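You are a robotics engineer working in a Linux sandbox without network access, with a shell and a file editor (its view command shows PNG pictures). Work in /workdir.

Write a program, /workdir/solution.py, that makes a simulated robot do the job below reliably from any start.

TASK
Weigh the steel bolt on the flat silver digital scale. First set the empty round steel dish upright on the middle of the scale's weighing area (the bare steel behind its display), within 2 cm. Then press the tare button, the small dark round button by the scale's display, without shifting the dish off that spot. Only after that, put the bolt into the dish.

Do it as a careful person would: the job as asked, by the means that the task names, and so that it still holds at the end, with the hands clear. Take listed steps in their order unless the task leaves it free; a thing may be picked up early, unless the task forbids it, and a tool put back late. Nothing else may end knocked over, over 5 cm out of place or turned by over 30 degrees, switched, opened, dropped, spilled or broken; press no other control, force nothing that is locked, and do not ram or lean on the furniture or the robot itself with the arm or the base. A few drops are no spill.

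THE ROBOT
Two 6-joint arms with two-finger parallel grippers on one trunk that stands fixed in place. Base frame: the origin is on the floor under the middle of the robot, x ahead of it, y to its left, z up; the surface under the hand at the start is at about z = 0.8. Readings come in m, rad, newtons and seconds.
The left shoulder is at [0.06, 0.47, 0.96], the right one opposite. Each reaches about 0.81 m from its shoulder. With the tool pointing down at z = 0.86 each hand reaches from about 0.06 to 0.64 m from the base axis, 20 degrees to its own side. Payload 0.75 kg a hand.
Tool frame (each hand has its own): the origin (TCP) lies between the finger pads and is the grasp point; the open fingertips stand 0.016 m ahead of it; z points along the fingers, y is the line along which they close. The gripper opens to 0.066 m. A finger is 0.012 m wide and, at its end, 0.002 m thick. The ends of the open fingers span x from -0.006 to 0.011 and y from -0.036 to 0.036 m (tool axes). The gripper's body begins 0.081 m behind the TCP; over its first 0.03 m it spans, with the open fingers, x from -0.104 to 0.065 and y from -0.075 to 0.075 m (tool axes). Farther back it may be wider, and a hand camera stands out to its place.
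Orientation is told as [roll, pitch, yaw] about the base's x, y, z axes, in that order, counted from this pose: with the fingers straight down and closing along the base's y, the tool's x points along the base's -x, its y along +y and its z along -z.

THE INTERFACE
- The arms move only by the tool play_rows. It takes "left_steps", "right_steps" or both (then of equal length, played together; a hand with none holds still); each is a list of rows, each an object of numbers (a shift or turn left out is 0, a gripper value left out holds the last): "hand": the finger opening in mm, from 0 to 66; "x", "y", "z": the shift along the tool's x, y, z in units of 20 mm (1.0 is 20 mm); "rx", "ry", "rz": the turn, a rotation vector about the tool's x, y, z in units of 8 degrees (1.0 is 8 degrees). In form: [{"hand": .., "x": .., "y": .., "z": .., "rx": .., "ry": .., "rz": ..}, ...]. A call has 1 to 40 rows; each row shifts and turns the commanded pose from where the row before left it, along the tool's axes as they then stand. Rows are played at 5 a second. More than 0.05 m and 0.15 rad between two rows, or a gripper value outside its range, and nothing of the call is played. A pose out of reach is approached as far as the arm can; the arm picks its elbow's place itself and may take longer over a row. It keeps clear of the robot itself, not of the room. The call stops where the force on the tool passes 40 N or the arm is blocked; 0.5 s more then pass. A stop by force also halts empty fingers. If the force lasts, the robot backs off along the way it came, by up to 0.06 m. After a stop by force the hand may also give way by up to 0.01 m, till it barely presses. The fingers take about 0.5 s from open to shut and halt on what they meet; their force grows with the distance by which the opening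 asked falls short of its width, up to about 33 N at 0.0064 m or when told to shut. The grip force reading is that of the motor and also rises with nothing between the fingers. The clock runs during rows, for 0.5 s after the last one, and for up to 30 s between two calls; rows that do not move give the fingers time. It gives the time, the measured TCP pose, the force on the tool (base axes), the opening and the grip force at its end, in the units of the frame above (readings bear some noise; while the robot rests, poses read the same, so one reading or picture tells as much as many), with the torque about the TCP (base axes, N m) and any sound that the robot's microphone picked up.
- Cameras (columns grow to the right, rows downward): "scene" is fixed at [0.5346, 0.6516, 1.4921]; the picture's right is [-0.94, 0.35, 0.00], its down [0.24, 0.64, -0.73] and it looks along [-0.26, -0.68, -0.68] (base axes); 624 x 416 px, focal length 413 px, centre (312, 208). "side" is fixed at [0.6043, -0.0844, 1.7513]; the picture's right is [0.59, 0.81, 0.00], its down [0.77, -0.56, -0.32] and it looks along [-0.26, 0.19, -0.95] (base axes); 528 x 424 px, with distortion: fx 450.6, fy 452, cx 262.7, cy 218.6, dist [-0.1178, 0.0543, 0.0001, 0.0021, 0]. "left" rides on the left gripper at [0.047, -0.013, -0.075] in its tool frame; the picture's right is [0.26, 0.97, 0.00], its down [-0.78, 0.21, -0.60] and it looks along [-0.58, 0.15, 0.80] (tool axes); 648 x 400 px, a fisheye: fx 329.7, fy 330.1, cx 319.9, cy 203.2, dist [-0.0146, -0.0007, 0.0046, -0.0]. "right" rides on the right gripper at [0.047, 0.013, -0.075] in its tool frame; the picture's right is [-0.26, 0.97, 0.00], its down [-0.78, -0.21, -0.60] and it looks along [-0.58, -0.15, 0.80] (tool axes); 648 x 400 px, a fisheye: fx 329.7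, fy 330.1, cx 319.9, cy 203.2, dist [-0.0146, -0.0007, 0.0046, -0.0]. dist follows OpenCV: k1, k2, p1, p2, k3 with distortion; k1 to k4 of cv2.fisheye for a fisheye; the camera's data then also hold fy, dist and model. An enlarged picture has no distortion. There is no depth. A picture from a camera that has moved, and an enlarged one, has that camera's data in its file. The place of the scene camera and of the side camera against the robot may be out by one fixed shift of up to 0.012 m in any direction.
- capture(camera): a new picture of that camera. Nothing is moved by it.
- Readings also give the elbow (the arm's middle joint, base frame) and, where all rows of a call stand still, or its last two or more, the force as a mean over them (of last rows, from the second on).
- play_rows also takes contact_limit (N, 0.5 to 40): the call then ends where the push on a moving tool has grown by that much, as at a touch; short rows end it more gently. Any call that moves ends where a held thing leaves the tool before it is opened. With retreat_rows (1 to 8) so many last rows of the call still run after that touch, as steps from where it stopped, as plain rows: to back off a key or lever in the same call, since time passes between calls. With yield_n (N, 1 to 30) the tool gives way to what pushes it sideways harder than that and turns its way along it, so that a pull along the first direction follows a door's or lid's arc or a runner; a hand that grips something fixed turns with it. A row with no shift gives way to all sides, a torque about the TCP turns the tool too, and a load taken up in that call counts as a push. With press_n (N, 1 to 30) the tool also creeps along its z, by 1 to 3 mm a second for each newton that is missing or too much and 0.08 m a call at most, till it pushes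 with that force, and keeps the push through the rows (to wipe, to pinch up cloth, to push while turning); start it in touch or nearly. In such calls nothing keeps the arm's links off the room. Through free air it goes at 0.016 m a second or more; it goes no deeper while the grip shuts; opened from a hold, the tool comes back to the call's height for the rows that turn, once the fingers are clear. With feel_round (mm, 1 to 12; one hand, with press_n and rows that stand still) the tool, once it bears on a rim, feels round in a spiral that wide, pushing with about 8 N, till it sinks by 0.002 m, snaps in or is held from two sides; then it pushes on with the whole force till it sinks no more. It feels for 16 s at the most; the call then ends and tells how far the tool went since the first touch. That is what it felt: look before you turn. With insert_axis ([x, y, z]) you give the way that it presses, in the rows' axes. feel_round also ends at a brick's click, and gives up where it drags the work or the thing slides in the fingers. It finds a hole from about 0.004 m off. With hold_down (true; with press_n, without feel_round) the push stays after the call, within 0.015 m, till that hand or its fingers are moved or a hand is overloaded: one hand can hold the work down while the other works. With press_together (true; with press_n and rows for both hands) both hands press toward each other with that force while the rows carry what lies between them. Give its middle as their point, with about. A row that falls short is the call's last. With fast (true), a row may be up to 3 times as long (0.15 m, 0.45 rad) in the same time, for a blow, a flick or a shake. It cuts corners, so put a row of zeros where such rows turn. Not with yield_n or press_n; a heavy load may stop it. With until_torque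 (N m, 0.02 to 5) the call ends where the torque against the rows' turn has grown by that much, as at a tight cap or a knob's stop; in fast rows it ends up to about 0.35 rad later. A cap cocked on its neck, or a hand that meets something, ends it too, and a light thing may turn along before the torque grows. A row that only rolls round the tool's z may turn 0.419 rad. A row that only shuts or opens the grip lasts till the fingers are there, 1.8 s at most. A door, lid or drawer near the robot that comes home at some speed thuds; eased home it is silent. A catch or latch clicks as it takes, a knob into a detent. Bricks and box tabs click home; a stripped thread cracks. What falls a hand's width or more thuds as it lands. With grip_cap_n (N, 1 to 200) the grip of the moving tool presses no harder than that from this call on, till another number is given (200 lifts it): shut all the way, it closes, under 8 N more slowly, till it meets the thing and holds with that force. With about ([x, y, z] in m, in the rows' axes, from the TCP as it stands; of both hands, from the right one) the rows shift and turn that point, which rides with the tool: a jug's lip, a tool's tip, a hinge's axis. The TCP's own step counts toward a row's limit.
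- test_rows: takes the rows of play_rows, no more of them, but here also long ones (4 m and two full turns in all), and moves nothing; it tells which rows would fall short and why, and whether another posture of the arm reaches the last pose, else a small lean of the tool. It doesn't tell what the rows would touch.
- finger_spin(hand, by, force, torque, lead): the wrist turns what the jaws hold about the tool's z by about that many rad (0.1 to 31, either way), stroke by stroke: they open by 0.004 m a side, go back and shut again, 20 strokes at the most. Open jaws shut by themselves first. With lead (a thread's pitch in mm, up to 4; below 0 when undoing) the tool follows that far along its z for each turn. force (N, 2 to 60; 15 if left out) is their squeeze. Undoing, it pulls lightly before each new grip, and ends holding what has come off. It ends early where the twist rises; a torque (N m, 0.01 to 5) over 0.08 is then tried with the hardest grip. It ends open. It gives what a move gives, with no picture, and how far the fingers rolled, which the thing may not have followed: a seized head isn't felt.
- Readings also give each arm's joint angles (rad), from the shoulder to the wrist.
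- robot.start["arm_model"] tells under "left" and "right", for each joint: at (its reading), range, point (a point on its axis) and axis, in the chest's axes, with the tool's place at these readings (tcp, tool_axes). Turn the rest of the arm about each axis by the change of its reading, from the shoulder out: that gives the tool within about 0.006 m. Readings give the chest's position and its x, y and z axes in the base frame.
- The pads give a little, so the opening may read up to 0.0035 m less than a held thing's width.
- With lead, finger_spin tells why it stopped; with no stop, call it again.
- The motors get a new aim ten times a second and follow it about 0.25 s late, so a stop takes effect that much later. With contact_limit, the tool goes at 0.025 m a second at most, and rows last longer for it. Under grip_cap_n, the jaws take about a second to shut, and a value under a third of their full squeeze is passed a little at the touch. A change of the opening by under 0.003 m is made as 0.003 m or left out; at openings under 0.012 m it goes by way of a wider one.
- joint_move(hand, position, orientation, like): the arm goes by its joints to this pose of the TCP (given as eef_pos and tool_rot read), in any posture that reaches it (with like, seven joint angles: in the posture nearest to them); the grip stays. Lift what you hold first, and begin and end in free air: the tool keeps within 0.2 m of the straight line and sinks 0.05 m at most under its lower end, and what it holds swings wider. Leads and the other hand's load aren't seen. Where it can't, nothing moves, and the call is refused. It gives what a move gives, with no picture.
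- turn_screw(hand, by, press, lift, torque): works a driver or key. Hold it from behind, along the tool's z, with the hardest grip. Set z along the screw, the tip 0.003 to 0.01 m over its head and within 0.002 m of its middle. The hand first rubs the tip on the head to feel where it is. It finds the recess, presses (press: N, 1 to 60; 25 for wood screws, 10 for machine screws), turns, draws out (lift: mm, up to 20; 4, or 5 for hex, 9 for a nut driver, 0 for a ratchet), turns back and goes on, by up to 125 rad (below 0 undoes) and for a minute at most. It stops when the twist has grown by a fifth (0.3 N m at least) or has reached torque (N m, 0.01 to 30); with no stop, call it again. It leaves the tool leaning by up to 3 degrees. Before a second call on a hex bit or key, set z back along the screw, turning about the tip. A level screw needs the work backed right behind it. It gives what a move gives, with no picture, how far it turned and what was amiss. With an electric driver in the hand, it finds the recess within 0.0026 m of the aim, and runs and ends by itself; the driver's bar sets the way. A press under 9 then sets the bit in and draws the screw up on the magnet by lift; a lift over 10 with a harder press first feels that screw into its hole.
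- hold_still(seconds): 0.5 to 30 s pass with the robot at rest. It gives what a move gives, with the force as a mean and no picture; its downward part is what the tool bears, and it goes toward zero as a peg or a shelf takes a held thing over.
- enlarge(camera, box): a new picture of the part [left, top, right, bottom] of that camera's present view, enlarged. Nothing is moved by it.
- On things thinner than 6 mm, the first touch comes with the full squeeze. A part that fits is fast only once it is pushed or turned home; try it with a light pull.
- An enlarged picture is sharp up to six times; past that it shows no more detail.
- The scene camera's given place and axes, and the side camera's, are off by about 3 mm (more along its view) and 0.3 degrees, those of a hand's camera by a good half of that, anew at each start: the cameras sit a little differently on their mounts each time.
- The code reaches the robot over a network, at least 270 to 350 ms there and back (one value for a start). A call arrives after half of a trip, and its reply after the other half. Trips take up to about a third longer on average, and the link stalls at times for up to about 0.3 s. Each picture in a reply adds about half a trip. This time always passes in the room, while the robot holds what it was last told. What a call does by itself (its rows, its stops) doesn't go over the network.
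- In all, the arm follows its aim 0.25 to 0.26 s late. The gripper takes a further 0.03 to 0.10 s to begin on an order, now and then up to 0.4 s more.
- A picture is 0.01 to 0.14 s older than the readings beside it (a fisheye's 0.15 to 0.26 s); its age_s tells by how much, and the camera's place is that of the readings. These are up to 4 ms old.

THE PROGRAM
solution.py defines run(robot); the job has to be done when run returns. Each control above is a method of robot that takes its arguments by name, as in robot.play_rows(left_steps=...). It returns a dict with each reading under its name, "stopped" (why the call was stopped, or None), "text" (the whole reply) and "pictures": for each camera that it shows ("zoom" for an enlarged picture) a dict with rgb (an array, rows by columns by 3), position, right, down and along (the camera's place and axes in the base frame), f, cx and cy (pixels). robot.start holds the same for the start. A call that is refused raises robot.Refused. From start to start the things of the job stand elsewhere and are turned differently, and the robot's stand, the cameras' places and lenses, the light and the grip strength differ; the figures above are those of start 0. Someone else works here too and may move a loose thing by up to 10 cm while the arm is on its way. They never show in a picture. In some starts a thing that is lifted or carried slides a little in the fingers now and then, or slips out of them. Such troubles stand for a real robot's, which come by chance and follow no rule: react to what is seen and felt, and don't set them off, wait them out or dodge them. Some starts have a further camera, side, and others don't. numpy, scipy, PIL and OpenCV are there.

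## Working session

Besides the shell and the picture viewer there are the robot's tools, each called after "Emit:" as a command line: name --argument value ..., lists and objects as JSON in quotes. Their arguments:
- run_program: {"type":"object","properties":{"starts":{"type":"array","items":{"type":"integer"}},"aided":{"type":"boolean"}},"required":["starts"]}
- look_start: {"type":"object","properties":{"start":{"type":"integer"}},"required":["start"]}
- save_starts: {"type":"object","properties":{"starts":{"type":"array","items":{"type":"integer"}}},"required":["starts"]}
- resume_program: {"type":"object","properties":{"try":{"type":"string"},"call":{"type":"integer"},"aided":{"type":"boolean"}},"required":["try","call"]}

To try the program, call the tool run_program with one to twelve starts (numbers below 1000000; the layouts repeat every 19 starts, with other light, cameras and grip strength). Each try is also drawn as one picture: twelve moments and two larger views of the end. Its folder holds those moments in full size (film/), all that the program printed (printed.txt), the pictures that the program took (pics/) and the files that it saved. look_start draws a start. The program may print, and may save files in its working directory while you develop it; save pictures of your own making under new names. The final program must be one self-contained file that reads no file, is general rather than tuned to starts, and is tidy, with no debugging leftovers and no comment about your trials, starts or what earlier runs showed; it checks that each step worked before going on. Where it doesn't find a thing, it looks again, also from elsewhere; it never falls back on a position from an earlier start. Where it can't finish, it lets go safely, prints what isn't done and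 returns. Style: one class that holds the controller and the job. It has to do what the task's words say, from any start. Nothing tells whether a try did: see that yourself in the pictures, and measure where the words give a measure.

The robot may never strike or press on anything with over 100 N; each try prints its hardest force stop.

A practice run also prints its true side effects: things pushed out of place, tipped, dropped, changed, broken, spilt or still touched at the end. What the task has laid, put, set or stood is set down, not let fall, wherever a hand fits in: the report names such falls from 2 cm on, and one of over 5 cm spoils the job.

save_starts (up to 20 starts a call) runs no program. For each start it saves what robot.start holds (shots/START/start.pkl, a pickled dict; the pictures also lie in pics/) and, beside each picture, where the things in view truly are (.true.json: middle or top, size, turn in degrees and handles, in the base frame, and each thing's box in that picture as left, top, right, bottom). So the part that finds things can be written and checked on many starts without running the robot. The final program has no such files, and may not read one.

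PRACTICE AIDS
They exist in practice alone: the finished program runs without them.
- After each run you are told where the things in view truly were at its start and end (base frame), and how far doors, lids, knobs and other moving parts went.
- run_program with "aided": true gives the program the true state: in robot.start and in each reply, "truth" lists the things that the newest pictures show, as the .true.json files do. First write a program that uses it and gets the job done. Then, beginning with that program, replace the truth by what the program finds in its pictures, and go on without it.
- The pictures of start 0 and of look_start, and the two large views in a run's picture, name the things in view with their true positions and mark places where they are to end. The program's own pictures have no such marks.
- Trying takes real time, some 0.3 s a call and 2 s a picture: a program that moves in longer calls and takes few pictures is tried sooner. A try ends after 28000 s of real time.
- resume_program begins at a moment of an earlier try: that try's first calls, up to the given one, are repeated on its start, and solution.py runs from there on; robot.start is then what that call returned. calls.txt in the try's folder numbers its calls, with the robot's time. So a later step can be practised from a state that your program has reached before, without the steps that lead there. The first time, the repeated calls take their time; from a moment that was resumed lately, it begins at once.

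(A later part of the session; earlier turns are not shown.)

```bash
cd /workdir; cat dev/build.sh; wc dev/main.py; sed -n 1,420p dev/main.py
```

```text
#!/bin/sh
cd /workdir/dev; if [ "$1" = debug ]; then cat main.py tail.py $2 > ../solution.py; else cp main.py ../solution.py; fi
  694  4364 36826 dev/main.py
"""Weigh a bolt: set the dish on the scale, press tare, then put the bolt into the dish.

Lengths are in metres and places in the base frame. The fixed cameras tell roughly where things
are; a hand's own camera guides each grasp and the press, and every set-down ends on touch.
"""
import cv2
import numpy as np
from scipy.ndimage import gaussian_filter1d, maximum_filter
from scipy.spatial.transform import Rotation

UP = np.array([0.0, 0.0, 1.0])
TOOL_DOWN = np.diag([-1.0, 1.0, -1.0])
SIDE = {'left': 1, 'right': -1}
WRIST_BACK = 0.2  # from the TCP back to the wrist
WRIST_REACH = 0.575  # from the shoulder to the wrist, with the elbow still bent
FINGERTIP = np.array([0.005, 0.0, 0.016])  # of the shut fingers, in the tool frame
SAG = 0.006  # how far a sinking hand stays above its command

BENCH_Z = 0.800
SCALE_Z = 0.818
SCALE_HALF = (0.109, 0.084)
# Parts of the scale, from the middle of its top, with x pointing from the display to the back.
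PAN = np.array([0.018, 0.0, 0.0])
BUTTON = np.array([-0.086, -0.055, 0.003])
BUTTON_RADIUS = 0.009
DISPLAY = np.array([-0.086, 0.0, 0.0])
DISPLAY_HALF = (0.012, 0.030)
RIM_RADIUS, RIM_HEIGHT = 0.0735, 0.042
FLOOR_RADIUS, FLOOR_HEIGHT = 0.063, 0.014
WALL_RADIUS, WALL_HEIGHT, WALL_SLANT = 0.070, 0.034, 20  # where the dish is gripped; degrees
BOLT_AXIS = 0.0085  # above what the bolt lies on

MAX_STEPS = 16


class BoltWeigher:
    def __init__(self, robot):
        self.robot = robot
        self.readings = robot.start
        self.fixed_cameras = [name for name in ('scene', 'side') if name in robot.start['pictures']]
        self.aim = {hand: self.pose(hand) for hand in SIDE}
        self.random = np.random.default_rng(0)
        self.parked = set()
        self.hand = 'right'  # the hand that worked last
        self.holding = False
        self.scale = None  # the middle of its top, and its axes
        self.scale_camera = None  # the camera that found the scale
        self.camera_error = None  # by how much that camera places things beside the hand's measure
        self.skew = {hand: np.eye(3) for hand in SIDE}  # how a hand is truly turned against its readings
        self.last_dish = None
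        self.dish_aim = None  # where the dish has just been set down, by the arm's readings
        self.dish_miss = np.zeros(3)  # how far beside such an aim it lands
        self.presses = []  # for each press since the dish was set down, whether the button clicked
        self.centred = self.tared = self.loaded = False

    # ---------------------------------------------------------------- the job

    def run(self):
        """Look at the scale, do the first step that is still open, and look again."""
        for _ in range(MAX_STEPS):
            try:
                self.inspect()
                if not self.centred:
                    self.move_dish()
                elif not self.tared:
                    self.press_tare()
                elif not self.loaded:
                    self.move_bolt()
                else:
                    break
            except (RuntimeError, self.robot.Refused) as trouble:
                print(f'Trouble: {trouble}')
                self.let_go()
        try:
            self.park(*SIDE)
        except (RuntimeError, self.robot.Refused) as trouble:
            print(f'The hands are not parked: {trouble}')
        steps = {'setting the dish on the middle of the scale': self.centred,
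                 'taring the scale': self.tared, 'putting the bolt into the dish': self.loaded}
        left = [step for step, done in steps.items() if not done]
        print('Not done: ' + ', '.join(left) if left else 'Done: the bolt is on the tared scale.')

    def inspect(self):
        """See from above the scale which of the steps hold."""
        if self.scale is None:
            self.find_scale()
        middle, axes = self.scale
        self.view(self.hand, middle, axes @ TOOL_DOWN, [-0.095, 0.01 * SIDE[self.hand], 0.165])
        pic = self.look_at_scale()
        dish = self.see_dish(pic, self.on_scale(PAN), 0.05, SCALE_Z, 0.65)
        offset = np.inf if dish is None else np.linalg.norm((dish - self.on_scale(PAN))[:2])
        self.centred = offset < (0.016 if self.presses else 0.012)
        if dish is not None and self.dish_aim is not None:
            self.dish_miss = np.clip(dish - self.dish_aim, -0.03, 0.03) * [1, 1, 0]
        self.dish_aim = None
        digits = self.count_digits(pic)
        if self.centred and self.tared:
            bolt = self.see_bolt(pic, self.on_scale(PAN) + (FLOOR_HEIGHT + BOLT_AXIS) * UP, 0.07)
            self.loaded = self.in_dish(bolt[0]) if bolt else self.loaded and digits != 1
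        elif self.centred and self.presses:
            self.tared = digits == 1 or sum(self.presses) >= (1 if digits is None else 2)

    def move_dish(self):
        """Take the dish by its wall and set it on the middle of the weighing area."""
        if not self.loaded:
            self.presses, self.tared = [], False
        hand, axes = self.take_dish(self.find_dish())
        depth = self.position(hand)[2] - self.last_dish[2]
        height = SCALE_Z + 0.029 + depth
        self.lift(hand, height)
        self.check_hold(hand, 'dish', 0.001)
        axes = self.turn('z', -30 * SIDE[hand]) @ axes
        aim = self.on_scale(PAN) - self.dish_miss
        to_grip = self.grip_point(hand, np.zeros(3), self.skew[hand] @ axes)
        self.move(hand, [*(aim + to_grip)[:2], height], axes, step=0.02)
        if self.scale_camera in self.fixed_cameras and not self.dish_miss.any():
            pan, tcp = self.on_scale(PAN) + self.camera_error, self.position(hand)
            dish = self.see_dish(self.look(self.scale_camera), pan, 0.04, tcp[2] - depth, 0.9)
            if dish is not None:
                aim = tcp - to_grip + pan - dish
        self.check_hold(hand, 'dish', 0.001)
        self.feel(hand, [*(aim + to_grip)[:2], SCALE_Z + depth - 0.012], 0.026, 0.0025)
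        self.release(hand, 36)
        self.dish_aim = aim

    def take_dish(self, dish):
        """Grip the wall on the hand's own side; gives the hand and how it is turned."""
        hand = 'left' if dish[1] > self.scale[0][1] + 0.06 else 'right'
        for pitch in (0, 10, 20, 30):
            axes = self.turn('x', -WALL_SLANT * SIDE[hand]) @ self.turn('y', -pitch) @ TOOL_DOWN
            if self.in_reach(hand, self.grip_point(hand, self.on_scale(PAN), axes) + 0.03 * UP, axes):
                break
        axes = self.turn('z', 30 * SIDE[hand]) @ axes
        self.view(hand, dish + RIM_HEIGHT * UP, axes, [-0.05, -0.015 * SIDE[hand], 0.15])
        dish = self.see_dish(self.look(hand), dish, 0.12, dish[2], 0.55)
        if dish is None:
            raise RuntimeError('the hand does not see the dish')
        stayed = self.last_dish is not None and np.linalg.norm(dish - self.last_dish) < 0.01
        self.last_dish = dish
        self.move(hand, self.grip_point(hand, dish, axes) - 0.052 * axes[:, 2], axes, opening=45)
        close = self.see_dish(self.look(hand), dish, 0.10, dish[2], 0.3)
        if close is not None and np.linalg.norm(close - dish) < 0.025:
            dish = (dish + close) / 2
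        elif not stayed:
            raise RuntimeError('the dish is no longer where it was')
        goal = self.grip_point(hand, dish, axes)
        self.feel(hand, goal, 0.034, 0.006, axes[:, 2])
        if self.position(hand)[2] > goal[2] + 0.010:
            raise RuntimeError('a finger met something above the dish wall')
        self.grip(hand, 'dish', 0.001)
        return hand, axes

    def grip_point(self, hand, dish, axes):
        outward = SIDE[hand] * axes[:, 1] * [1, 1, 0]
        return dish + WALL_RADIUS * outward / np.linalg.norm(outward) + WALL_HEIGHT * UP

    def press_tare(self):
        """Press the middle of the button with the shut fingers, just past its click."""
        hand = 'right'
        axes = self.scale[1] @ self.turn('z', 28) @ self.turn('y', -8) @ TOOL_DOWN
        axes = self.view(hand, self.on_scale(BUTTON), axes, FINGERTIP + [0, 0, 0.040], opening=44)
        button = self.see_button(self.look(hand), self.on_scale(BUTTON))
        if button is None:
            raise RuntimeError('the button is not where it was')
        tcp = self.position(hand)
        goal = tcp + self.skew[hand] @ (button - tcp - axes @ FINGERTIP)
        self.set_opening(hand, 0)
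        self.feel(hand, goal - 0.010 * UP, 0.020, 0.0015, firm=9.0)
        self.presses.append('click' in self.readings['text'])
        if self.presses[-1]:
            self.move(hand, self.aim[hand][0] - 0.0015 * UP)
        self.lift(hand, goal[2] + 0.05)

    def move_bolt(self):
        """Take the bolt by its shank and lay it on the floor of the dish."""
        hand, bolt = self.find_bolt()
        if not self.in_dish(bolt[0]):
            self.take_bolt(hand, *bolt)
            self.lay_bolt(hand)
        self.loaded = True

    def lay_bolt(self, hand):
        """Carry the bolt low over the rim and lower it till it touches the floor of the dish."""
        outward = (self.on_scale(PAN) - self.shoulder(hand)) * [1, 1, 0]
        distance = np.linalg.norm(outward)
        goal = self.on_scale(PAN) - outward / distance * np.clip(distance - 0.6, 0, 0.015)
        axes = self.turn('z', np.degrees(np.arctan2(outward[1], outward[0]))) @ TOOL_DOWN
        _, axes = self.lean(hand, goal + 0.08 * UP, axes, np.zeros(3))
        height = SCALE_Z + RIM_HEIGHT + 0.034 + 0.03 * np.hypot(*axes[:2, 2])
        self.lift(hand, height)
        self.check_hold(hand, 'bolt', 0.005)
        self.move(hand, [*goal[:2], height - 0.003], axes, step=0.02)
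        dish = self.see_dish(self.look(hand), self.on_scale(PAN), 0.04, SCALE_Z, 0.35)
        if dish is not None:
            goal += np.clip(dish - self.on_scale(PAN), -0.03, 0.03)
        self.check_hold(hand, 'bolt', 0.005)
        floor = SCALE_Z + FLOOR_HEIGHT
        self.feel(hand, [*goal[:2], floor + 0.008], 0.024, 0.002)
        if self.position(hand)[2] > floor + 0.036:
            raise RuntimeError('the bolt met something above the floor of the dish')
        self.release(hand, 26)

    def take_bolt(self, hand, bolt, yaw):
        """Come down over the bolt in two looks, feel for the ground beside it and grip."""
        outward = bolt - self.shoulder(hand)
        forward = np.degrees(np.arctan2(outward[1], outward[0]))
        for distance in (0.10, 0.048):
            axes = self.turn('z', forward + (yaw - forward + 90) % 180 - 90) @ TOOL_DOWN
            _, axes = self.lean(hand, bolt + 0.06 * UP, axes, np.zeros(3))
            self.view(hand, bolt, axes, [0, 0, distance], opening=30)
            seen = self.see_thread(self.look(hand), bolt)
            if seen is None or np.linalg.norm(seen[0] - bolt) > 0.025:
                raise RuntimeError('the bolt is no longer where it was')
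            bolt, yaw = seen
        tips = np.array([(x, y, 0.016) for x in (-0.006, 0.011) for y in (-0.017, 0.017)]) @ axes.T
        touch = bolt - BOLT_AXIS * UP - tips[:, 2].min() * UP - axes @ [0.0025, 0, 0.008] * [1, 1, 0]
        self.feel(hand, touch - 0.007 * UP, 0.025, 0.002)
        if self.position(hand)[2] > touch[2] + 0.006:
            raise RuntimeError('a finger met something beside the bolt')
        self.grip(hand, 'bolt', 0.005)

    def on_scale(self, point):
        return self.scale[0] + self.scale[1] @ point

    def over_scale(self, point):
        return (np.abs((point - self.scale[0]) @ self.scale[1])[:2] < SCALE_HALF).all()

    def in_dish(self, point):
        return self.centred and np.linalg.norm((point - self.on_scale(PAN))[:2]) < FLOOR_RADIUS

    # ---------------------------------------------------------------- searching

    def overviews(self):
        """Pictures of the bench with the part that each is good for: fixed cameras, then hands."""
        self.park(*SIDE)
        for camera in self.fixed_cameras:
            yield self.look(camera), np.array([0.42, 0.0, BENCH_Z]), (0.26, 0.46)
        shift = self.random.uniform(-0.03, 0.03, 2)  # so that the fingers hide other spots each time
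        for hand, side in SIDE.items():
            for x, y in ((0.32, 0.31), (0.32, 0.17), (0.32, 0.03), (0.46, 0.03), (0.46, 0.17), (0.46, 0.31)):
                spot = np.append(shift + [x, side * y], BENCH_Z)
                self.view(hand, spot, TOOL_DOWN, [-0.06, 0, 0.23])
                yield self.look(hand), spot, 0.18

    def find_scale(self):
        for pic, spot, half in self.overviews():
            scale = self.see_scale(pic, spot, half)
            if scale is not None:
                yaw = np.degrees(np.arctan2(scale[1][1, 0], scale[1][0, 0]))
                self.scale = np.array([*scale[0][:2], SCALE_Z]), self.turn('z', yaw)
                self.scale_camera, self.camera_error = pic['camera'], None
                return
        raise RuntimeError('the scale is nowhere to be seen')

    def find_dish(self):
        for pic, spot, half in self.overviews():
            for ground in (BENCH_Z, SCALE_Z):
                dish = self.see_dish(pic, spot, half, ground, 0.8)
                if dish is not None:
                    return np.array([*dish[:2], SCALE_Z if self.over_scale(dish) else BENCH_Z])
        raise RuntimeError('the dish is nowhere to be seen')

    def find_bolt(self):
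        """The hand on the bolt's side, and the bolt's place and direction as that hand sees them."""
        for pic, spot, half in self.overviews():
            for place in self.see_strips(pic, spot + BOLT_AXIS * UP, half)[:2]:
                hand = 'left' if place[1] > self.scale[0][1] - 0.06 else 'right'
                self.view(hand, place, TOOL_DOWN, [-0.035, 0, 0.19])
                bolt = self.see_bolt(self.look(hand), place, 0.12)
                if bolt is not None:
                    return hand, bolt
        raise RuntimeError('the bolt is nowhere to be seen')

    def look_at_scale(self):
        """Measure the scale from the hand; gives the picture, with its camera set right by it."""
        pic = self.look(self.hand)
        scale = self.see_scale(pic, self.on_scale(DISPLAY), 0.16)
        if scale is None:
            self.scale = None
            raise RuntimeError('the hand does not see the scale')
        middle, axes = scale
        error = Rotation.from_matrix(self.scale[1] @ axes.T).as_rotvec()
        skew = Rotation.from_rotvec(error.clip(-0.16, 0.16)).as_matrix()
        tcp = self.position(self.hand)
        place = np.array([*(tcp + skew @ (middle - tcp))[:2], SCALE_Z])
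        # The dish hides the scale's far edge, so the first measure is kept as long as it fits.
        first = self.camera_error is None
        if first:
            self.camera_error = self.scale[0] - place
        if first or np.linalg.norm(place - self.scale[0]) > 0.03:
            self.scale, self.skew[self.hand] = (place, skew @ axes), skew
        turn = self.scale[1] @ axes.T
        pic.update({key: turn @ pic[key] for key in ('right', 'down', 'along')},
                   position=self.scale[0] + turn @ (pic['position'] - middle))
        return pic

    # ---------------------------------------------------------------- recognising

    def see_scale(self, pic, spot, half):
        """The scale's middle and axes, known by the round button beside the green display."""
        res = 0.0012
        points, light, green, seen = self.plan(pic, [*spot[:2], SCALE_Z], half, res)
        field = self.edges(light, seen, 1.5)
        buttons = self.peaks(self.roundness(field, BUTTON_RADIUS / res), 5, 300)
        if not len(buttons):
            return None
        parts = [self.outline(BUTTON, [BUTTON_RADIUS] * 2, BUTTON_RADIUS, 0.002),
                 self.outline(DISPLAY, DISPLAY_HALF, 0.0, 0.003),
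                 self.outline(np.zeros(3), SCALE_HALF, 0.019, 0.008)]
        yaws = np.arange(0, 360, 4)
        turns = np.exp(1j * np.radians(yaws))[:, None]

        def along(image, part):
            offsets = (part[0] - BUTTON) @ [1, 1j, 0] * turns / res
            rows = np.rint(buttons[:, :1, None] + offsets.real).astype(int)
            columns = np.rint(buttons[:, 1:, None] + offsets.imag).astype(int)
            return image[rows.clip(0, image.shape[0] - 1), columns.clip(0, image.shape[1] - 1)]

        button, display, body = ((along(field, part) / (part[1] @ [1, 1j, 0] * turns) ** 2).real.mean(-1)
                                 for part in parts)
        inside, outside = (np.median(along(green, self.outline(DISPLAY, size, 0.0, 0.004)), -1)
                           for size in ((0.008, 0.025), (0.017, 0.036)))
        tint = np.clip((inside - outside) / 0.06, 0, 1) * (inside < np.median(green[seen]) + 0.25)
        score = (tint + 0.2) * button.clip(0) * (0.3 + display + body)
        best, yaw = np.unravel_index(np.argmax(score), score.shape)
        if score[best, yaw] < 0.6:
            return None
        axes = self.turn('z', yaws[yaw])
        middle = points[tuple(buttons[best])] - axes @ BUTTON * [1, 1, 0]
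        tilt = 0.07 if pic['camera'] in SIDE else 0.005
        for count in (2, 3):
            middle, axes = self.fit(pic, parts[:count], middle, axes, [0.05, 0.05, tilt / 5, tilt, tilt, 0.3])
        return middle, axes

    def see_button(self, pic, spot):
        """The middle of the round button near spot, or None."""
        res = 0.0008
        points, light, _, seen = self.plan(pic, spot, 0.036, res)
        score = self.roundness(self.edges(light, seen, 1.5), BUTTON_RADIUS / res)
        return points.reshape(-1, 3)[np.argmax(score)] if score.max() > 0.6 else None

    def see_dish(self, pic, spot, half, ground, least):
        """The middle of a dish that stands at height ground, known by its rim and its floor."""
        res, score, parts = 0.0015, 0, []
        for radius, height, weight in ((RIM_RADIUS, RIM_HEIGHT, 1.0), (FLOOR_RADIUS, FLOOR_HEIGHT, 0.7)):
            points, light, _, seen = self.plan(pic, [*spot[:2], ground + height], np.add(half, 0.08), res)
            score += weight * self.blur(self.roundness(self.edges(light, seen, 1.0), radius / res), 1.0)
            parts.append(self.outline(height * UP, [radius] * 2, radius, 0.004))
        if score.max() < least:
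            return None
        middle = np.array([*points.reshape(-1, 3)[np.argmax(score)][:2], ground])
        tilt = 0.03 if pic['camera'] in SIDE else 0.005
        middle, _ = self.fit(pic, parts, middle, np.eye(3), [0.05, 0.05, tilt / 10, tilt, tilt, 0.01])
        return np.array([*middle[:2], ground])

    def count_digits(self, pic):
        """How many digits the display shows, by the width of its text; None if it can't be read."""
        res = 0.0005
        _, light, _, seen = self.plan(pic, self.on_scale(DISPLAY), (0.009, 0.029), res, self.scale[1])
        ink = cv2.morphologyEx(light, cv2.MORPH_BLACKHAT, np.ones((15, 15)))
        columns = np.flatnonzero((ink > max(ink.max() / 2, 0.1)).sum(0) > 2)
        if not seen.all() or len(columns) < 10:
            return None
        return 1 + int(np.searchsorted([0.035, 0.047], np.ptp(columns) * res))

    def see_strips(self, pic, spot, half):
        """Places that look like the bolt from afar, likeliest first: glinting strips on plain ground."""
        res = 0.0015
        points, light, green, seen = self.plan(pic, spot, half, res)
        ground = cv2.medianBlur((45 * light).astype(np.uint8), 25) / 45
        relief = cv2.morphologyEx(np.abs(light - ground), cv2.MORPH_CLOSE, np.ones((3, 3)))
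        glint = cv2.morphologyEx(light, cv2.MORPH_TOPHAT, np.ones((7, 7)))
        busy = np.where(seen, sum(cue ** 2 / (cue ** 2 + 0.14 ** 2) for cue in (relief, glint)) / 2, 0.12)
        score = np.zeros_like(busy)
        for yaw in range(0, 180, 15):
            core = [self.patch_mean(busy, res, yaw, (x, 0), (0.0085, 0.0055)) for x in (-0.017, 0, 0.017)]
            flanks = [self.patch_mean(busy, res, yaw, (0, y), (0.025, 0.004)) for y in (-0.017, 0.017)]
            ends = [self.patch_mean(busy, res, yaw, (x, 0), (0.006, 0.006)) for x in (-0.043, 0.043)]
            score = np.maximum(score, np.min(core, 0) - 0.6 * sum(flanks) - 0.4 * sum(ends))
        score -= 3 * self.blur(np.abs(green - np.median(green)), 6)
        return [points[tuple(peak)] for peak in self.peaks(score - 0.15, 31, 3)]

    def see_bolt(self, pic, spot, half):
        """The first strip in a hand's picture that shows a thread when enlarged."""
        for place in self.see_strips(pic, spot, half):
            bolt = self.see_thread(pic, place)
            if bolt is not None:
                return bolt
        return None

    def see_thread(self, pic, spot):
        """Enlarge the spot; gives the middle and direction (degrees) of a thread there, or None."""
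        res, shrink = 0.0002, 5
        zoom = self.enlarge(pic, spot, 0.045)
        if zoom is None:
            return None
        points, light, _, seen = self.plan(zoom, spot, 0.05, res)
        gx, gy = np.gradient(light - self.blur(light, 1.5))
        coarse = sum(slope ** 2 for slope in np.gradient(self.blur(light, 3)))
        power = self.blur(gx * gx + gy * gy + 0.3 * coarse, 4) + 0.008 ** 2
        ribs = (self.blur(gx * gx - gy * gy, 4) + 2j * self.blur(gx * gy, 4)) / power * seen
        yaws = np.arange(0, 180, 4)
        score = np.array([self.patch_mean((ribs[::shrink, ::shrink] * np.exp(-2j * np.radians(yaw))).real.copy(),
                                          res * shrink, yaw, (0, 0), (0.025, 0.0045)) for yaw in yaws])
        yaw, row, column = np.unravel_index(np.argmax(score), score.shape)
        if score.max() < 0.42:
            return None
        ray = points[row * shrink, column * shrink] - zoom['position']
        for ground, lies_there in ((SCALE_Z + FLOOR_HEIGHT, self.in_dish), (SCALE_Z, self.over_scale),
                                   (BENCH_Z, lambda point: True)):
            middle = zoom['position'] + ray * (ground + BOLT_AXIS - zoom['position'][2]) / ray[2]
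            if lies_there(middle):
                return middle, yaws[yaw]

    # ---------------------------------------------------------------- pictures

    def look(self, camera):
        return self.prepare(self.robot.capture(camera=camera)['pictures'][camera], camera)

    def enlarge(self, pic, spot, radius):
```

```bash
cd /workdir; sed -n 420,900p dev/main.py
```

```text
    def enlarge(self, pic, spot, radius):
        """An enlarged picture of a spot in pic, in the same frame as pic; None if it is out of view."""
        size = radius * pic['f'] / np.linalg.norm(spot - pic['position'])
        box = np.clip(self.project(pic, spot) + [[-size], [size]], 0, pic['rgb'].shape[1::-1])
        if np.ptp(box, axis=0).min() < size:
            return None
        reply = self.robot.enlarge(camera=pic['camera'], box=[int(edge) for edge in box.flat])
        zoom = self.prepare(reply['pictures']['zoom'], pic['camera'])
        correction = np.array([pic['right'], pic['down'], pic['along']]).T @ pic['given_axes']
        zoom.update({key: correction @ zoom[key] for key in ('right', 'down', 'along')},
                    position=pic['position'])
        return zoom

    def prepare(self, pic, camera):
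        """The picture with a mask of what the hand's own fingers leave clear."""
        clear = np.ones(pic['rgb'].shape[:2], np.uint8)
        for side in (-1, 1) if camera in SIDE else ():
            position, axes = self.pose(camera)
            pad = self.readings[f'{camera}_opening'] / 2
            tip = [(x, side * (pad + y), 0.017) for x in (-0.007, 0.012) for y in (-0.001, 0.003)]
            root = [(x, side * (pad + y), -0.06) for x in (-0.03, 0.024) for y in (0.0, 0.048)]
            pixels = self.project(pic, position + np.linspace(tip, root, 8).reshape(-1, 3) @ axes.T)
            cv2.fillConvexPoly(clear, cv2.convexHull(pixels.clip(-2e4, 2e4).astype(np.int32)), 0)
        return dict(pic, camera=camera, clear=clear,
                    given_axes=np.array([pic['right'], pic['down'], pic['along']]))

    @staticmethod
    def project(pic, points):
        """Pixels (column, row) of points given in the base frame."""
        axes = np.array([pic['right'], pic['down'], pic['along']])
        x, y, z = np.moveaxis((points - pic['position']) @ axes.T, -1, 0)
        if pic.get('model') == 'fisheye':
            r = np.hypot(x, y) + 1e-9
            angle = np.arctan2(r, z)
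            gain = angle * np.polyval([*pic['dist'][::-1], 1], angle ** 2) / r
            x, y = x * gain, y * gain
        else:
            x, y = x / np.maximum(z, 1e-3), y / np.maximum(z, 1e-3)
            if 'dist' in pic:
                k1, k2, p1, p2, k3 = pic['dist']
                r2 = np.minimum(x * x + y * y, 1.0)
                gain = np.polyval([k3, k2, k1, 1], r2)
                x, y = (x * gain + 2 * p1 * x * y + p2 * (r2 + 2 * x * x),
                        y * gain + 2 * p2 * x * y + p1 * (r2 + 2 * y * y))
        return np.stack([pic['f'] * x + pic['cx'], pic.get('fy', pic['f']) * y + pic['cy']], -1)

    def sample(self, pic, points, res):
        """Log brightness, greenness and visibility at a grid of points spaced about res apart."""
        rgb = pic['rgb'].astype(np.float32)
        spacing = pic['f'] * res / np.linalg.norm(points.mean((0, 1)) - pic['position'])
        if spacing > 1.2:
            rgb = self.blur(rgb, 0.4 * spacing)
        pixels = np.clip(self.project(pic, points) - 0.5, -9, 9999).astype(np.float32)
        logs = np.log(cv2.remap(rgb, pixels, None, cv2.INTER_LINEAR, borderMode=cv2.BORDER_REPLICATE) + 15)
        seen = cv2.remap(pic['clear'], pixels, None, cv2.INTER_NEAREST) > 0
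        return logs.mean(-1), logs[..., 1] - (logs[..., 0] + logs[..., 2]) / 2, seen

    def plan(self, pic, middle, half, res, axes=np.eye(3)):
        """The picture laid flat on a plane: its points, log brightness, greenness and visibility."""
        x, y = np.meshgrid(*(np.arange(-size, size, res) + res / 2 for size in np.broadcast_to(half, 2)),
                           indexing='ij')
        points = middle + x[..., None] * axes[:, 0] + y[..., None] * axes[:, 1]
        return (points, *self.sample(pic, points, res))

    @staticmethod
    def blur(image, sigma):
        return cv2.GaussianBlur(image, (0, 0), sigma)

    def edges(self, light, seen, spread):
        """Edge directions as complex numbers of doubled angle, near 1 in size on any clear edge."""
        gx, gy = np.gradient(self.blur(light, 0.7))
        power = self.blur(gx * gx + gy * gy, spread) + 0.012 ** 2
        return (self.blur(gx * gx - gy * gy, spread) + 2j * self.blur(gx * gy, spread)) / power * seen

    @staticmethod
    def roundness(field, radius):
        """How well the edges follow a circle of that radius (in pixels) about each pixel."""
        reach = int(radius) + 4
        x, y = np.mgrid[-reach:reach + 1, -reach:reach + 1]
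        ring = np.exp(-(np.hypot(x, y) - radius) ** 2)
        kernel = ring * np.exp(2j * np.arctan2(y, x)) / ring.sum()
        return sum(cv2.filter2D(part(field), -1, part(kernel), borderType=cv2.BORDER_CONSTANT)
                   for part in (np.real, np.imag))

    @staticmethod
    def patch_mean(image, res, yaw, middle, half):
        """The mean over a rectangle that is turned by yaw (degrees) about each pixel."""
        reach = int(np.hypot(*np.abs(middle) + half) / res) + 1
        x, y = np.mgrid[-reach:reach + 1, -reach:reach + 1] * res
        offsets = (x + 1j * y) * np.exp(-1j * np.radians(yaw)) - complex(*middle)
        kernel = np.prod([np.clip((size - np.abs(offset)) / res + 0.5, 0, 1)
                          for offset, size in zip((offsets.real, offsets.imag), half)], 0)
        return cv2.filter2D(image, -1, kernel / kernel.sum(), borderType=cv2.BORDER_CONSTANT)

    @staticmethod
    def peaks(score, size, count):
        found = np.argwhere((score == maximum_filter(score, size)) & (score > 0))
        return found[np.argsort(-score[tuple(found.T)])[:count]]

    @staticmethod
    def outline(middle, half, corner, step):
        """Points and outward normals along a level rectangle with round corners, or a circle."""
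        inner = np.array(half) - corner
        points, normals = [], []
        for quarter in range(4):
            side = np.array([np.cos(quarter * np.pi / 2), np.sin(quarter * np.pi / 2)])
            along = np.array([-side[1], side[0]])
            length = abs(inner @ along)
            for shift in np.arange(-length + step / 2, length, step):
                points.append(side * (inner + corner) + shift * along)
                normals.append(side)
            count = int(corner * np.pi / 2 / step)
            for angle in (np.arange(count) + 0.5) / max(count, 1) * np.pi / 2:
                normals.append(np.cos(angle) * side + np.sin(angle) * along)
                points.append((side + along) * inner + corner * normals[-1])
        return np.pad(points, ((0, 0), (0, 1))) + middle, np.pad(normals, ((0, 0), (0, 1)))

    def fit(self, pic, parts, position, axes, slack):
        """Pull a thing's outlines onto the picture's edges; slack is how far it may shift and turn."""
        points, normals = (np.vstack(column) for column in zip(*parts))
        prior, moved = (0.002 / np.asarray(slack)) ** 2, np.zeros(6)
        for reach in (0.008, 0.006, 0.004, 0.003, 0.002, 0.002):
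            steps = np.linspace(-reach, reach, 33)
            arms, outward = points @ axes.T, normals @ axes.T
            light, green, seen = self.sample(pic, position + arms[:, None] + steps[:, None] * outward[:, None],
                                             0.0005)
            width = 0.0005 / (steps[1] - steps[0])
            slope = width * np.hypot(*gaussian_filter1d([light, 2 * green], width, order=1, mode='nearest'))
            best = np.argmax(slope * np.exp(-(steps / reach) ** 2), 1)
            strength = slope[np.arange(len(best)), best]
            trust = seen.all(1) * strength ** 2 / (strength ** 2 + 0.012 ** 2)
            rays = position + arms - pic['position']
            planes = np.cross(rays + steps[best, None] * outward, np.cross(axes[:, 2], outward))
            planes /= np.linalg.norm(planes, axis=1, keepdims=True)
            error, jacobian = (rays * planes).sum(1), np.hstack([planes, np.cross(arms, planes)])
            change = np.zeros(6)
            for _ in range(6):
                weight = trust / (1 + ((error + jacobian @ change) / (0.25 * reach)) ** 2)
                change = -np.linalg.solve(jacobian.T * weight @ jacobian + np.diag(prior),
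                                          jacobian.T * weight @ error + prior * moved)
            moved += change
            position, axes = position + change[:3], Rotation.from_rotvec(change[3:]).as_matrix() @ axes
        return position, axes

    # ---------------------------------------------------------------- the arms

    @staticmethod
    def turn(axis, degrees):
        return Rotation.from_euler(axis, degrees, degrees=True).as_matrix()

    def position(self, hand):
        return np.array(self.readings[f'{hand}_eef_pos'])

    def pose(self, hand):
        turned = Rotation.from_euler('xyz', self.readings[f'{hand}_tool_rot'])
        return self.position(hand), turned.as_matrix() @ TOOL_DOWN

    def shoulder(self, hand):
        return np.add(self.robot.start['chest position'], self.robot.start['arm_model'][hand]['point'][1])

    def in_reach(self, hand, position, axes):
        return np.linalg.norm(position - WRIST_BACK * axes[:, 2] - self.shoulder(hand)) < WRIST_REACH

    def lean(self, hand, point, axes, offset):
        """The pose with point at offset in the tool frame, leaned about it as far as the reach needs."""
        hinge = np.cross(point - self.shoulder(hand), UP)
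        for angle in np.radians(np.arange(0, 41, 2)):
            leaned = Rotation.from_rotvec(angle * hinge / np.linalg.norm(hinge)).as_matrix() @ axes
            if self.in_reach(hand, point - leaned @ offset, leaned):
                return point - leaned @ offset, leaned
        raise RuntimeError(f'{np.round(point, 2)} is out of reach')

    def play(self, hand, rows):
        self.readings = self.robot.play_rows(**{f'{hand}_steps': rows})
        if self.readings['stopped']:
            self.aim[hand] = self.pose(hand)
            raise RuntimeError(self.readings['stopped'])

    def move(self, hand, position, axes=None, step=0.03, opening=None):
        """Move the commanded pose along a straight line and let the arm come to rest."""
        start, start_axes = self.aim[hand]
        position, axes = np.asarray(position), start_axes if axes is None else axes
        turn = Rotation.from_matrix(start_axes.T @ axes).as_rotvec()
        count = int(max(np.linalg.norm(position - start) / step, np.linalg.norm(turn) / 0.12)) + 1
        rows = []
        for done in np.arange(count) / count:
            shift = (position - start) @ start_axes @ Rotation.from_rotvec(turn * done).as_matrix()
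            values = np.concatenate([shift / 0.02, np.degrees(turn) / 8]) / count
            rows.append(dict(zip(('x', 'y', 'z', 'rx', 'ry', 'rz'), values.tolist())))
        if opening is not None:
            rows[0]['hand'] = opening
        self.parked.discard(hand)
        self.play(hand, rows + [{'x': 0.0}] * 2)
        self.aim[hand] = position, axes
        if np.linalg.norm(self.position(hand) - position) > 0.045:
            self.aim[hand] = self.pose(hand)
            raise RuntimeError(f'the {hand} hand fell short of its aim')

    def view(self, hand, point, axes, offset, opening=66):
        """With the other hand parked, bring point to offset in the tool frame; gives the tool's axes."""
        self.park(*(other for other in SIDE if other != hand))
        self.hand = hand
        position, axes = self.lean(hand, point, axes, offset)
        self.move(hand, position, axes, opening=opening)
        return axes

    def park(self, *hands):
        for hand in hands:
            if hand not in self.parked:
                self.move(hand, [0.24, 0.38 * SIDE[hand], 1.06], TOOL_DOWN, opening=66)
                self.parked.add(hand)

    def lift(self, hand, height):
        """Rise to height; a rising arm trails its command."""
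        self.move(hand, [*self.aim[hand][0][:2], height + 0.014], step=0.012)

    def feel(self, hand, goal, search, step, way=-UP, firm=3.0):
        """Sink along way to goal, over the last stretch in short steps, and end at a touch or a click.

        Joint friction shows in the force, so a touch is a push that grows while the hand stalls.
        """
        self.move(hand, goal - search * way - SAG * UP, step=0.008)
        free = max(self.readings[f'{hand}_contact_force'][2], 5.5)
        left = goal - self.position(hand)
        sideways = np.clip(left - (left @ way) * way, -0.005, 0.005)
        for _ in range(int(search / step) + 10):
            before = self.position(hand)
            ahead = (goal - before) @ way
            if ahead < 0.001:
                return
            self.move(hand, self.aim[hand][0] + sideways + min(step, ahead + 0.001) * way)
            sideways = 0
            push = self.readings[f'{hand}_contact_force'][2] - free
            stalled = (self.position(hand) - before) @ way < 0.4 * step
            if 'click' in self.readings['text']:
                return
            if push > 9 or (stalled and push > firm):
                break
        self.move(hand, [*self.aim[hand][0][:2], self.position(hand)[2] - SAG / 2])

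    def set_opening(self, hand, millimetres):
        self.play(hand, [{'hand': millimetres}] * 3)

    def grip(self, hand, name, thinnest):
        self.set_opening(hand, 0)
        self.holding = True
        self.check_hold(hand, name, thinnest)

    def check_hold(self, hand, name, thinnest):
        if self.readings[f'{hand}_opening'] < thinnest:
            raise RuntimeError(f'the {name} is not in the fingers')

    def release(self, hand, opening):
        """Open and draw back along the fingers."""
        self.set_opening(hand, opening)
        self.holding = False
        position, axes = self.aim[hand]
        self.move(hand, position - 0.085 * axes[:, 2], step=0.015)

    def let_go(self):
        """After trouble: set down whatever the hand still holds, and get clear of the bench."""
        hand = self.hand
        try:
            position = self.position(hand)
            if self.holding and self.readings[f'{hand}_opening'] > 0.001:
                self.feel(hand, [*position[:2], BENCH_Z + 0.01], position[2] - BENCH_Z - 0.015, 0.003)
                self.release(hand, 30)
            self.holding = False
            self.lift(hand, max(position[2], BENCH_Z + 0.13))
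        except (RuntimeError, self.robot.Refused) as trouble:
            print(f'Trouble while getting clear: {trouble}')


def run(robot):
    BoltWeigher(robot).run()
```

```bash
cd /workdir; cat dev/tail.py dev/fA.py dev/fB.py; cat dev/summ.py; ls runs | tail -20; ls runs/011_start63
```

```text
# ---- development only
import pickle, sys, time
class Proxy:
    def __init__(s, robot):
        s.r=robot; s.start=robot.start; s.Refused=robot.Refused; s.log=[]; s.now=robot.start; s.lines=[]; s.n=0; s.truth=robot.start.get('truth')
    def where(s):
        f=sys._getframe(2); names=[]
        while f and f.f_code.co_name!='run':
            if f.f_code.co_name not in('play','move','look','wrapped'): names.append(f.f_code.co_name)
            f=f.f_back
        return '/'.join(names[::-1])
    def play_rows(s,**k):
        r=s.r.play_rows(**k); s.now=r; s.n+=1; h='left' if 'left_steps' in k else 'right'
        s.lines.append(f"{s.n} t={r['time_s']:.0f} {s.where()} {h[0]} p={np.round(np.array(r[h+'_eef_pos'])*1e3,1)} F={r[h+'_contact_force']} op={r[h+'_opening']} "+' '.join(l for l in r['text'].split('\n') if not l.startswith(('left','right','chest','time'))))
        return r
    def pic(s,r,cam,zoom):
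        s.n+=1; tag=s.where()
        s.log.append(dict(n=s.n,tag=tag,cam=cam,zoom=zoom,pic=dict(list(r['pictures'].values())[0]),truth=r.get('truth'),now={k:v for k,v in s.now.items() if k not in('pictures','truth','text')}))
        s.lines.append(f"{s.n} PIC[{len(s.log)-1}] {tag} {cam} "+' '.join(f"{t['name'][-4:]}{t['centre']}t{t.get('tilt')}" for t in r.get('truth') or [] if t['name'] in('bolt','steel parts dish')))
        return r
    def capture(s,**k): return s.pic(s.r.capture(**k),k['camera'],False)
    def enlarge(s,**k): return s.pic(s.r.enlarge(**k),k['camera'],True)
def run(robot):
    P=Proxy(robot); W=BoltWeigher(P)
    def fmt(v):
        if isinstance(v,np.ndarray): return str(np.round(v*1e3,1)) if v.ndim==1 else 'rot'+str(np.round(Rotation.from_matrix(v).as_rotvec(degrees=True),1))
        if isinstance(v,(tuple,list)): return '('+', '.join(map(fmt,v))+')'
        return str(v)
    def wrap(name,extra=lambda:''):
        fn=getattr(W,name)
        def wrapped(*a,**k):
            loc={}
            def prof(fr,ev,arg):
                if ev=='return' and fr.f_code.co_name==name: loc.update(fr.f_locals)
            sys.setprofile(prof) if name.startswith('see') or name in('inspect',) else None
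            try: v=fn(*a,**k)
            finally: sys.setprofile(None)
            sc=loc.get('score'); sc=f" score={np.max(sc):.2f}" if sc is not None else ''
            P.lines.append(f"    {name} -> {fmt(v) if not isinstance(v,dict) else ''}{sc} {extra()}"); return v
        setattr(W,name,wrapped)
    for n in('see_button','see_scale','see_dish','see_strips','see_thread','count_digits'): wrap(n)
    wrap('look_at_scale',lambda:fmt(W.scale)+' skew '+fmt(W.skew[W.hand]))
    wrap('inspect',lambda:f'centred={W.centred} tared={W.tared} loaded={W.loaded} presses={W.presses}')
    mv=W.move
    def move(hand,*a,**k):
        mv(hand,*a,**k); P.lines[-1]+=' lag='+fmt(W.position(hand)-W.aim[hand][0])
    W.move=move
    fe=W.feel
    def feel(hand,goal,*a,**k):
        P.lines.append('    feel goal '+fmt(np.array(goal))); return fe(hand,goal,*a,**k)
    W.feel=feel
    if 'fault' in globals(): fault(W,P)
    try: W.run()
    finally:
        pickle.dump(P.log,open('log2.pkl','wb')); open('trace.txt','w').write('\n'.join(P.lines)+'\n')
def fault(W,P): W.fixed_cameras=[]
def fault(W,P):
    """drop the dish once when it is over the scale's edge, and the bolt once near the scale"""
    import random
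    mv=W.move; done=set()
    def move(hand,position,axes=None,step=0.03,opening=None):
        who=sys._getframe(1).f_code.co_name
        if who in('move_dish','lay_bolt') and step==0.02 and who not in done:
            done.add(who); p0,a0=W.aim[hand]; p1=np.array(position); d=np.linalg.norm(p1-p0)
            back=random.uniform(0.085,0.125) if who=='move_dish' else random.uniform(0.075,0.115)
            f=max(0,1-back/d); r=Rotation.from_matrix(a0.T@axes).as_rotvec()
            mv(hand,p0+f*(p1-p0),a0@Rotation.from_rotvec(f*r).as_matrix(),step)
            W.set_opening(hand,30); W.set_opening(hand,0); W.holding=False
            print('injected drop in',who,round(back,3)); raise RuntimeError('injected drop')
        return mv(hand,position,axes,step,opening)
    W.move=move
import sys,re,glob,numpy as np
for d in sorted(sum((glob.glob(f'/workdir/runs/{a}*') for a in sys.argv[1:]),[])):
    L=open(d+'/trace.txt').read().split('\n'); out=[]
    num=lambda s:[float(x) for x in re.findall(r'-?\d+\.?\d*(?:e[+-]\d+)?',s)]
    for i,l in enumerate(L):
        if 'look_at_scale ->' in l and 'see_dish' in L[i+1]:
            sc=num(l); n=L[i+1]; s=num(L[i-1].split('score=')[1])[0]
            dg=L[i+2].split('->')[1].strip()
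            if 'None' in n: out.append(f"bare(s{s} d{n.split('score=')[1].strip()} n{dg})")
            else:
                v=num(n); yaw=np.radians(sc[5]); out.append(f"({v[0]-sc[0]-18*np.cos(yaw):.0f},{v[1]-sc[1]-18*np.sin(yaw):.0f} s{s} d{v[3]} n{dg})")
    F=[np.linalg.norm(num(l.split('F=')[1].split(']')[0])) for l in L if 'F=[' in l]
    th=[l.split('score=')[1].strip()+('' if 'None' not in l else 'x') for l in L if 'see_thread ->' in l and 'score' in l]
    print(d.split('/')[-1],'side' if any('side' in l for l in L) else '',' '.join(out),f'| Fmax {max(F):.0f} | thread',' '.join(th))
007_start45
007_start48
007_start49
007_start50
008_start41
008_start46
008_start48
008_start52
008_start53
008_start55
009_start41
009_start48
009_start53
009_start55
010_start57
010_start58
011_start59
011_start60
011_start62
011_start63
calls.txt
film
film.png
log2.pkl
pics
printed.txt
solution.py
trace.txt
```

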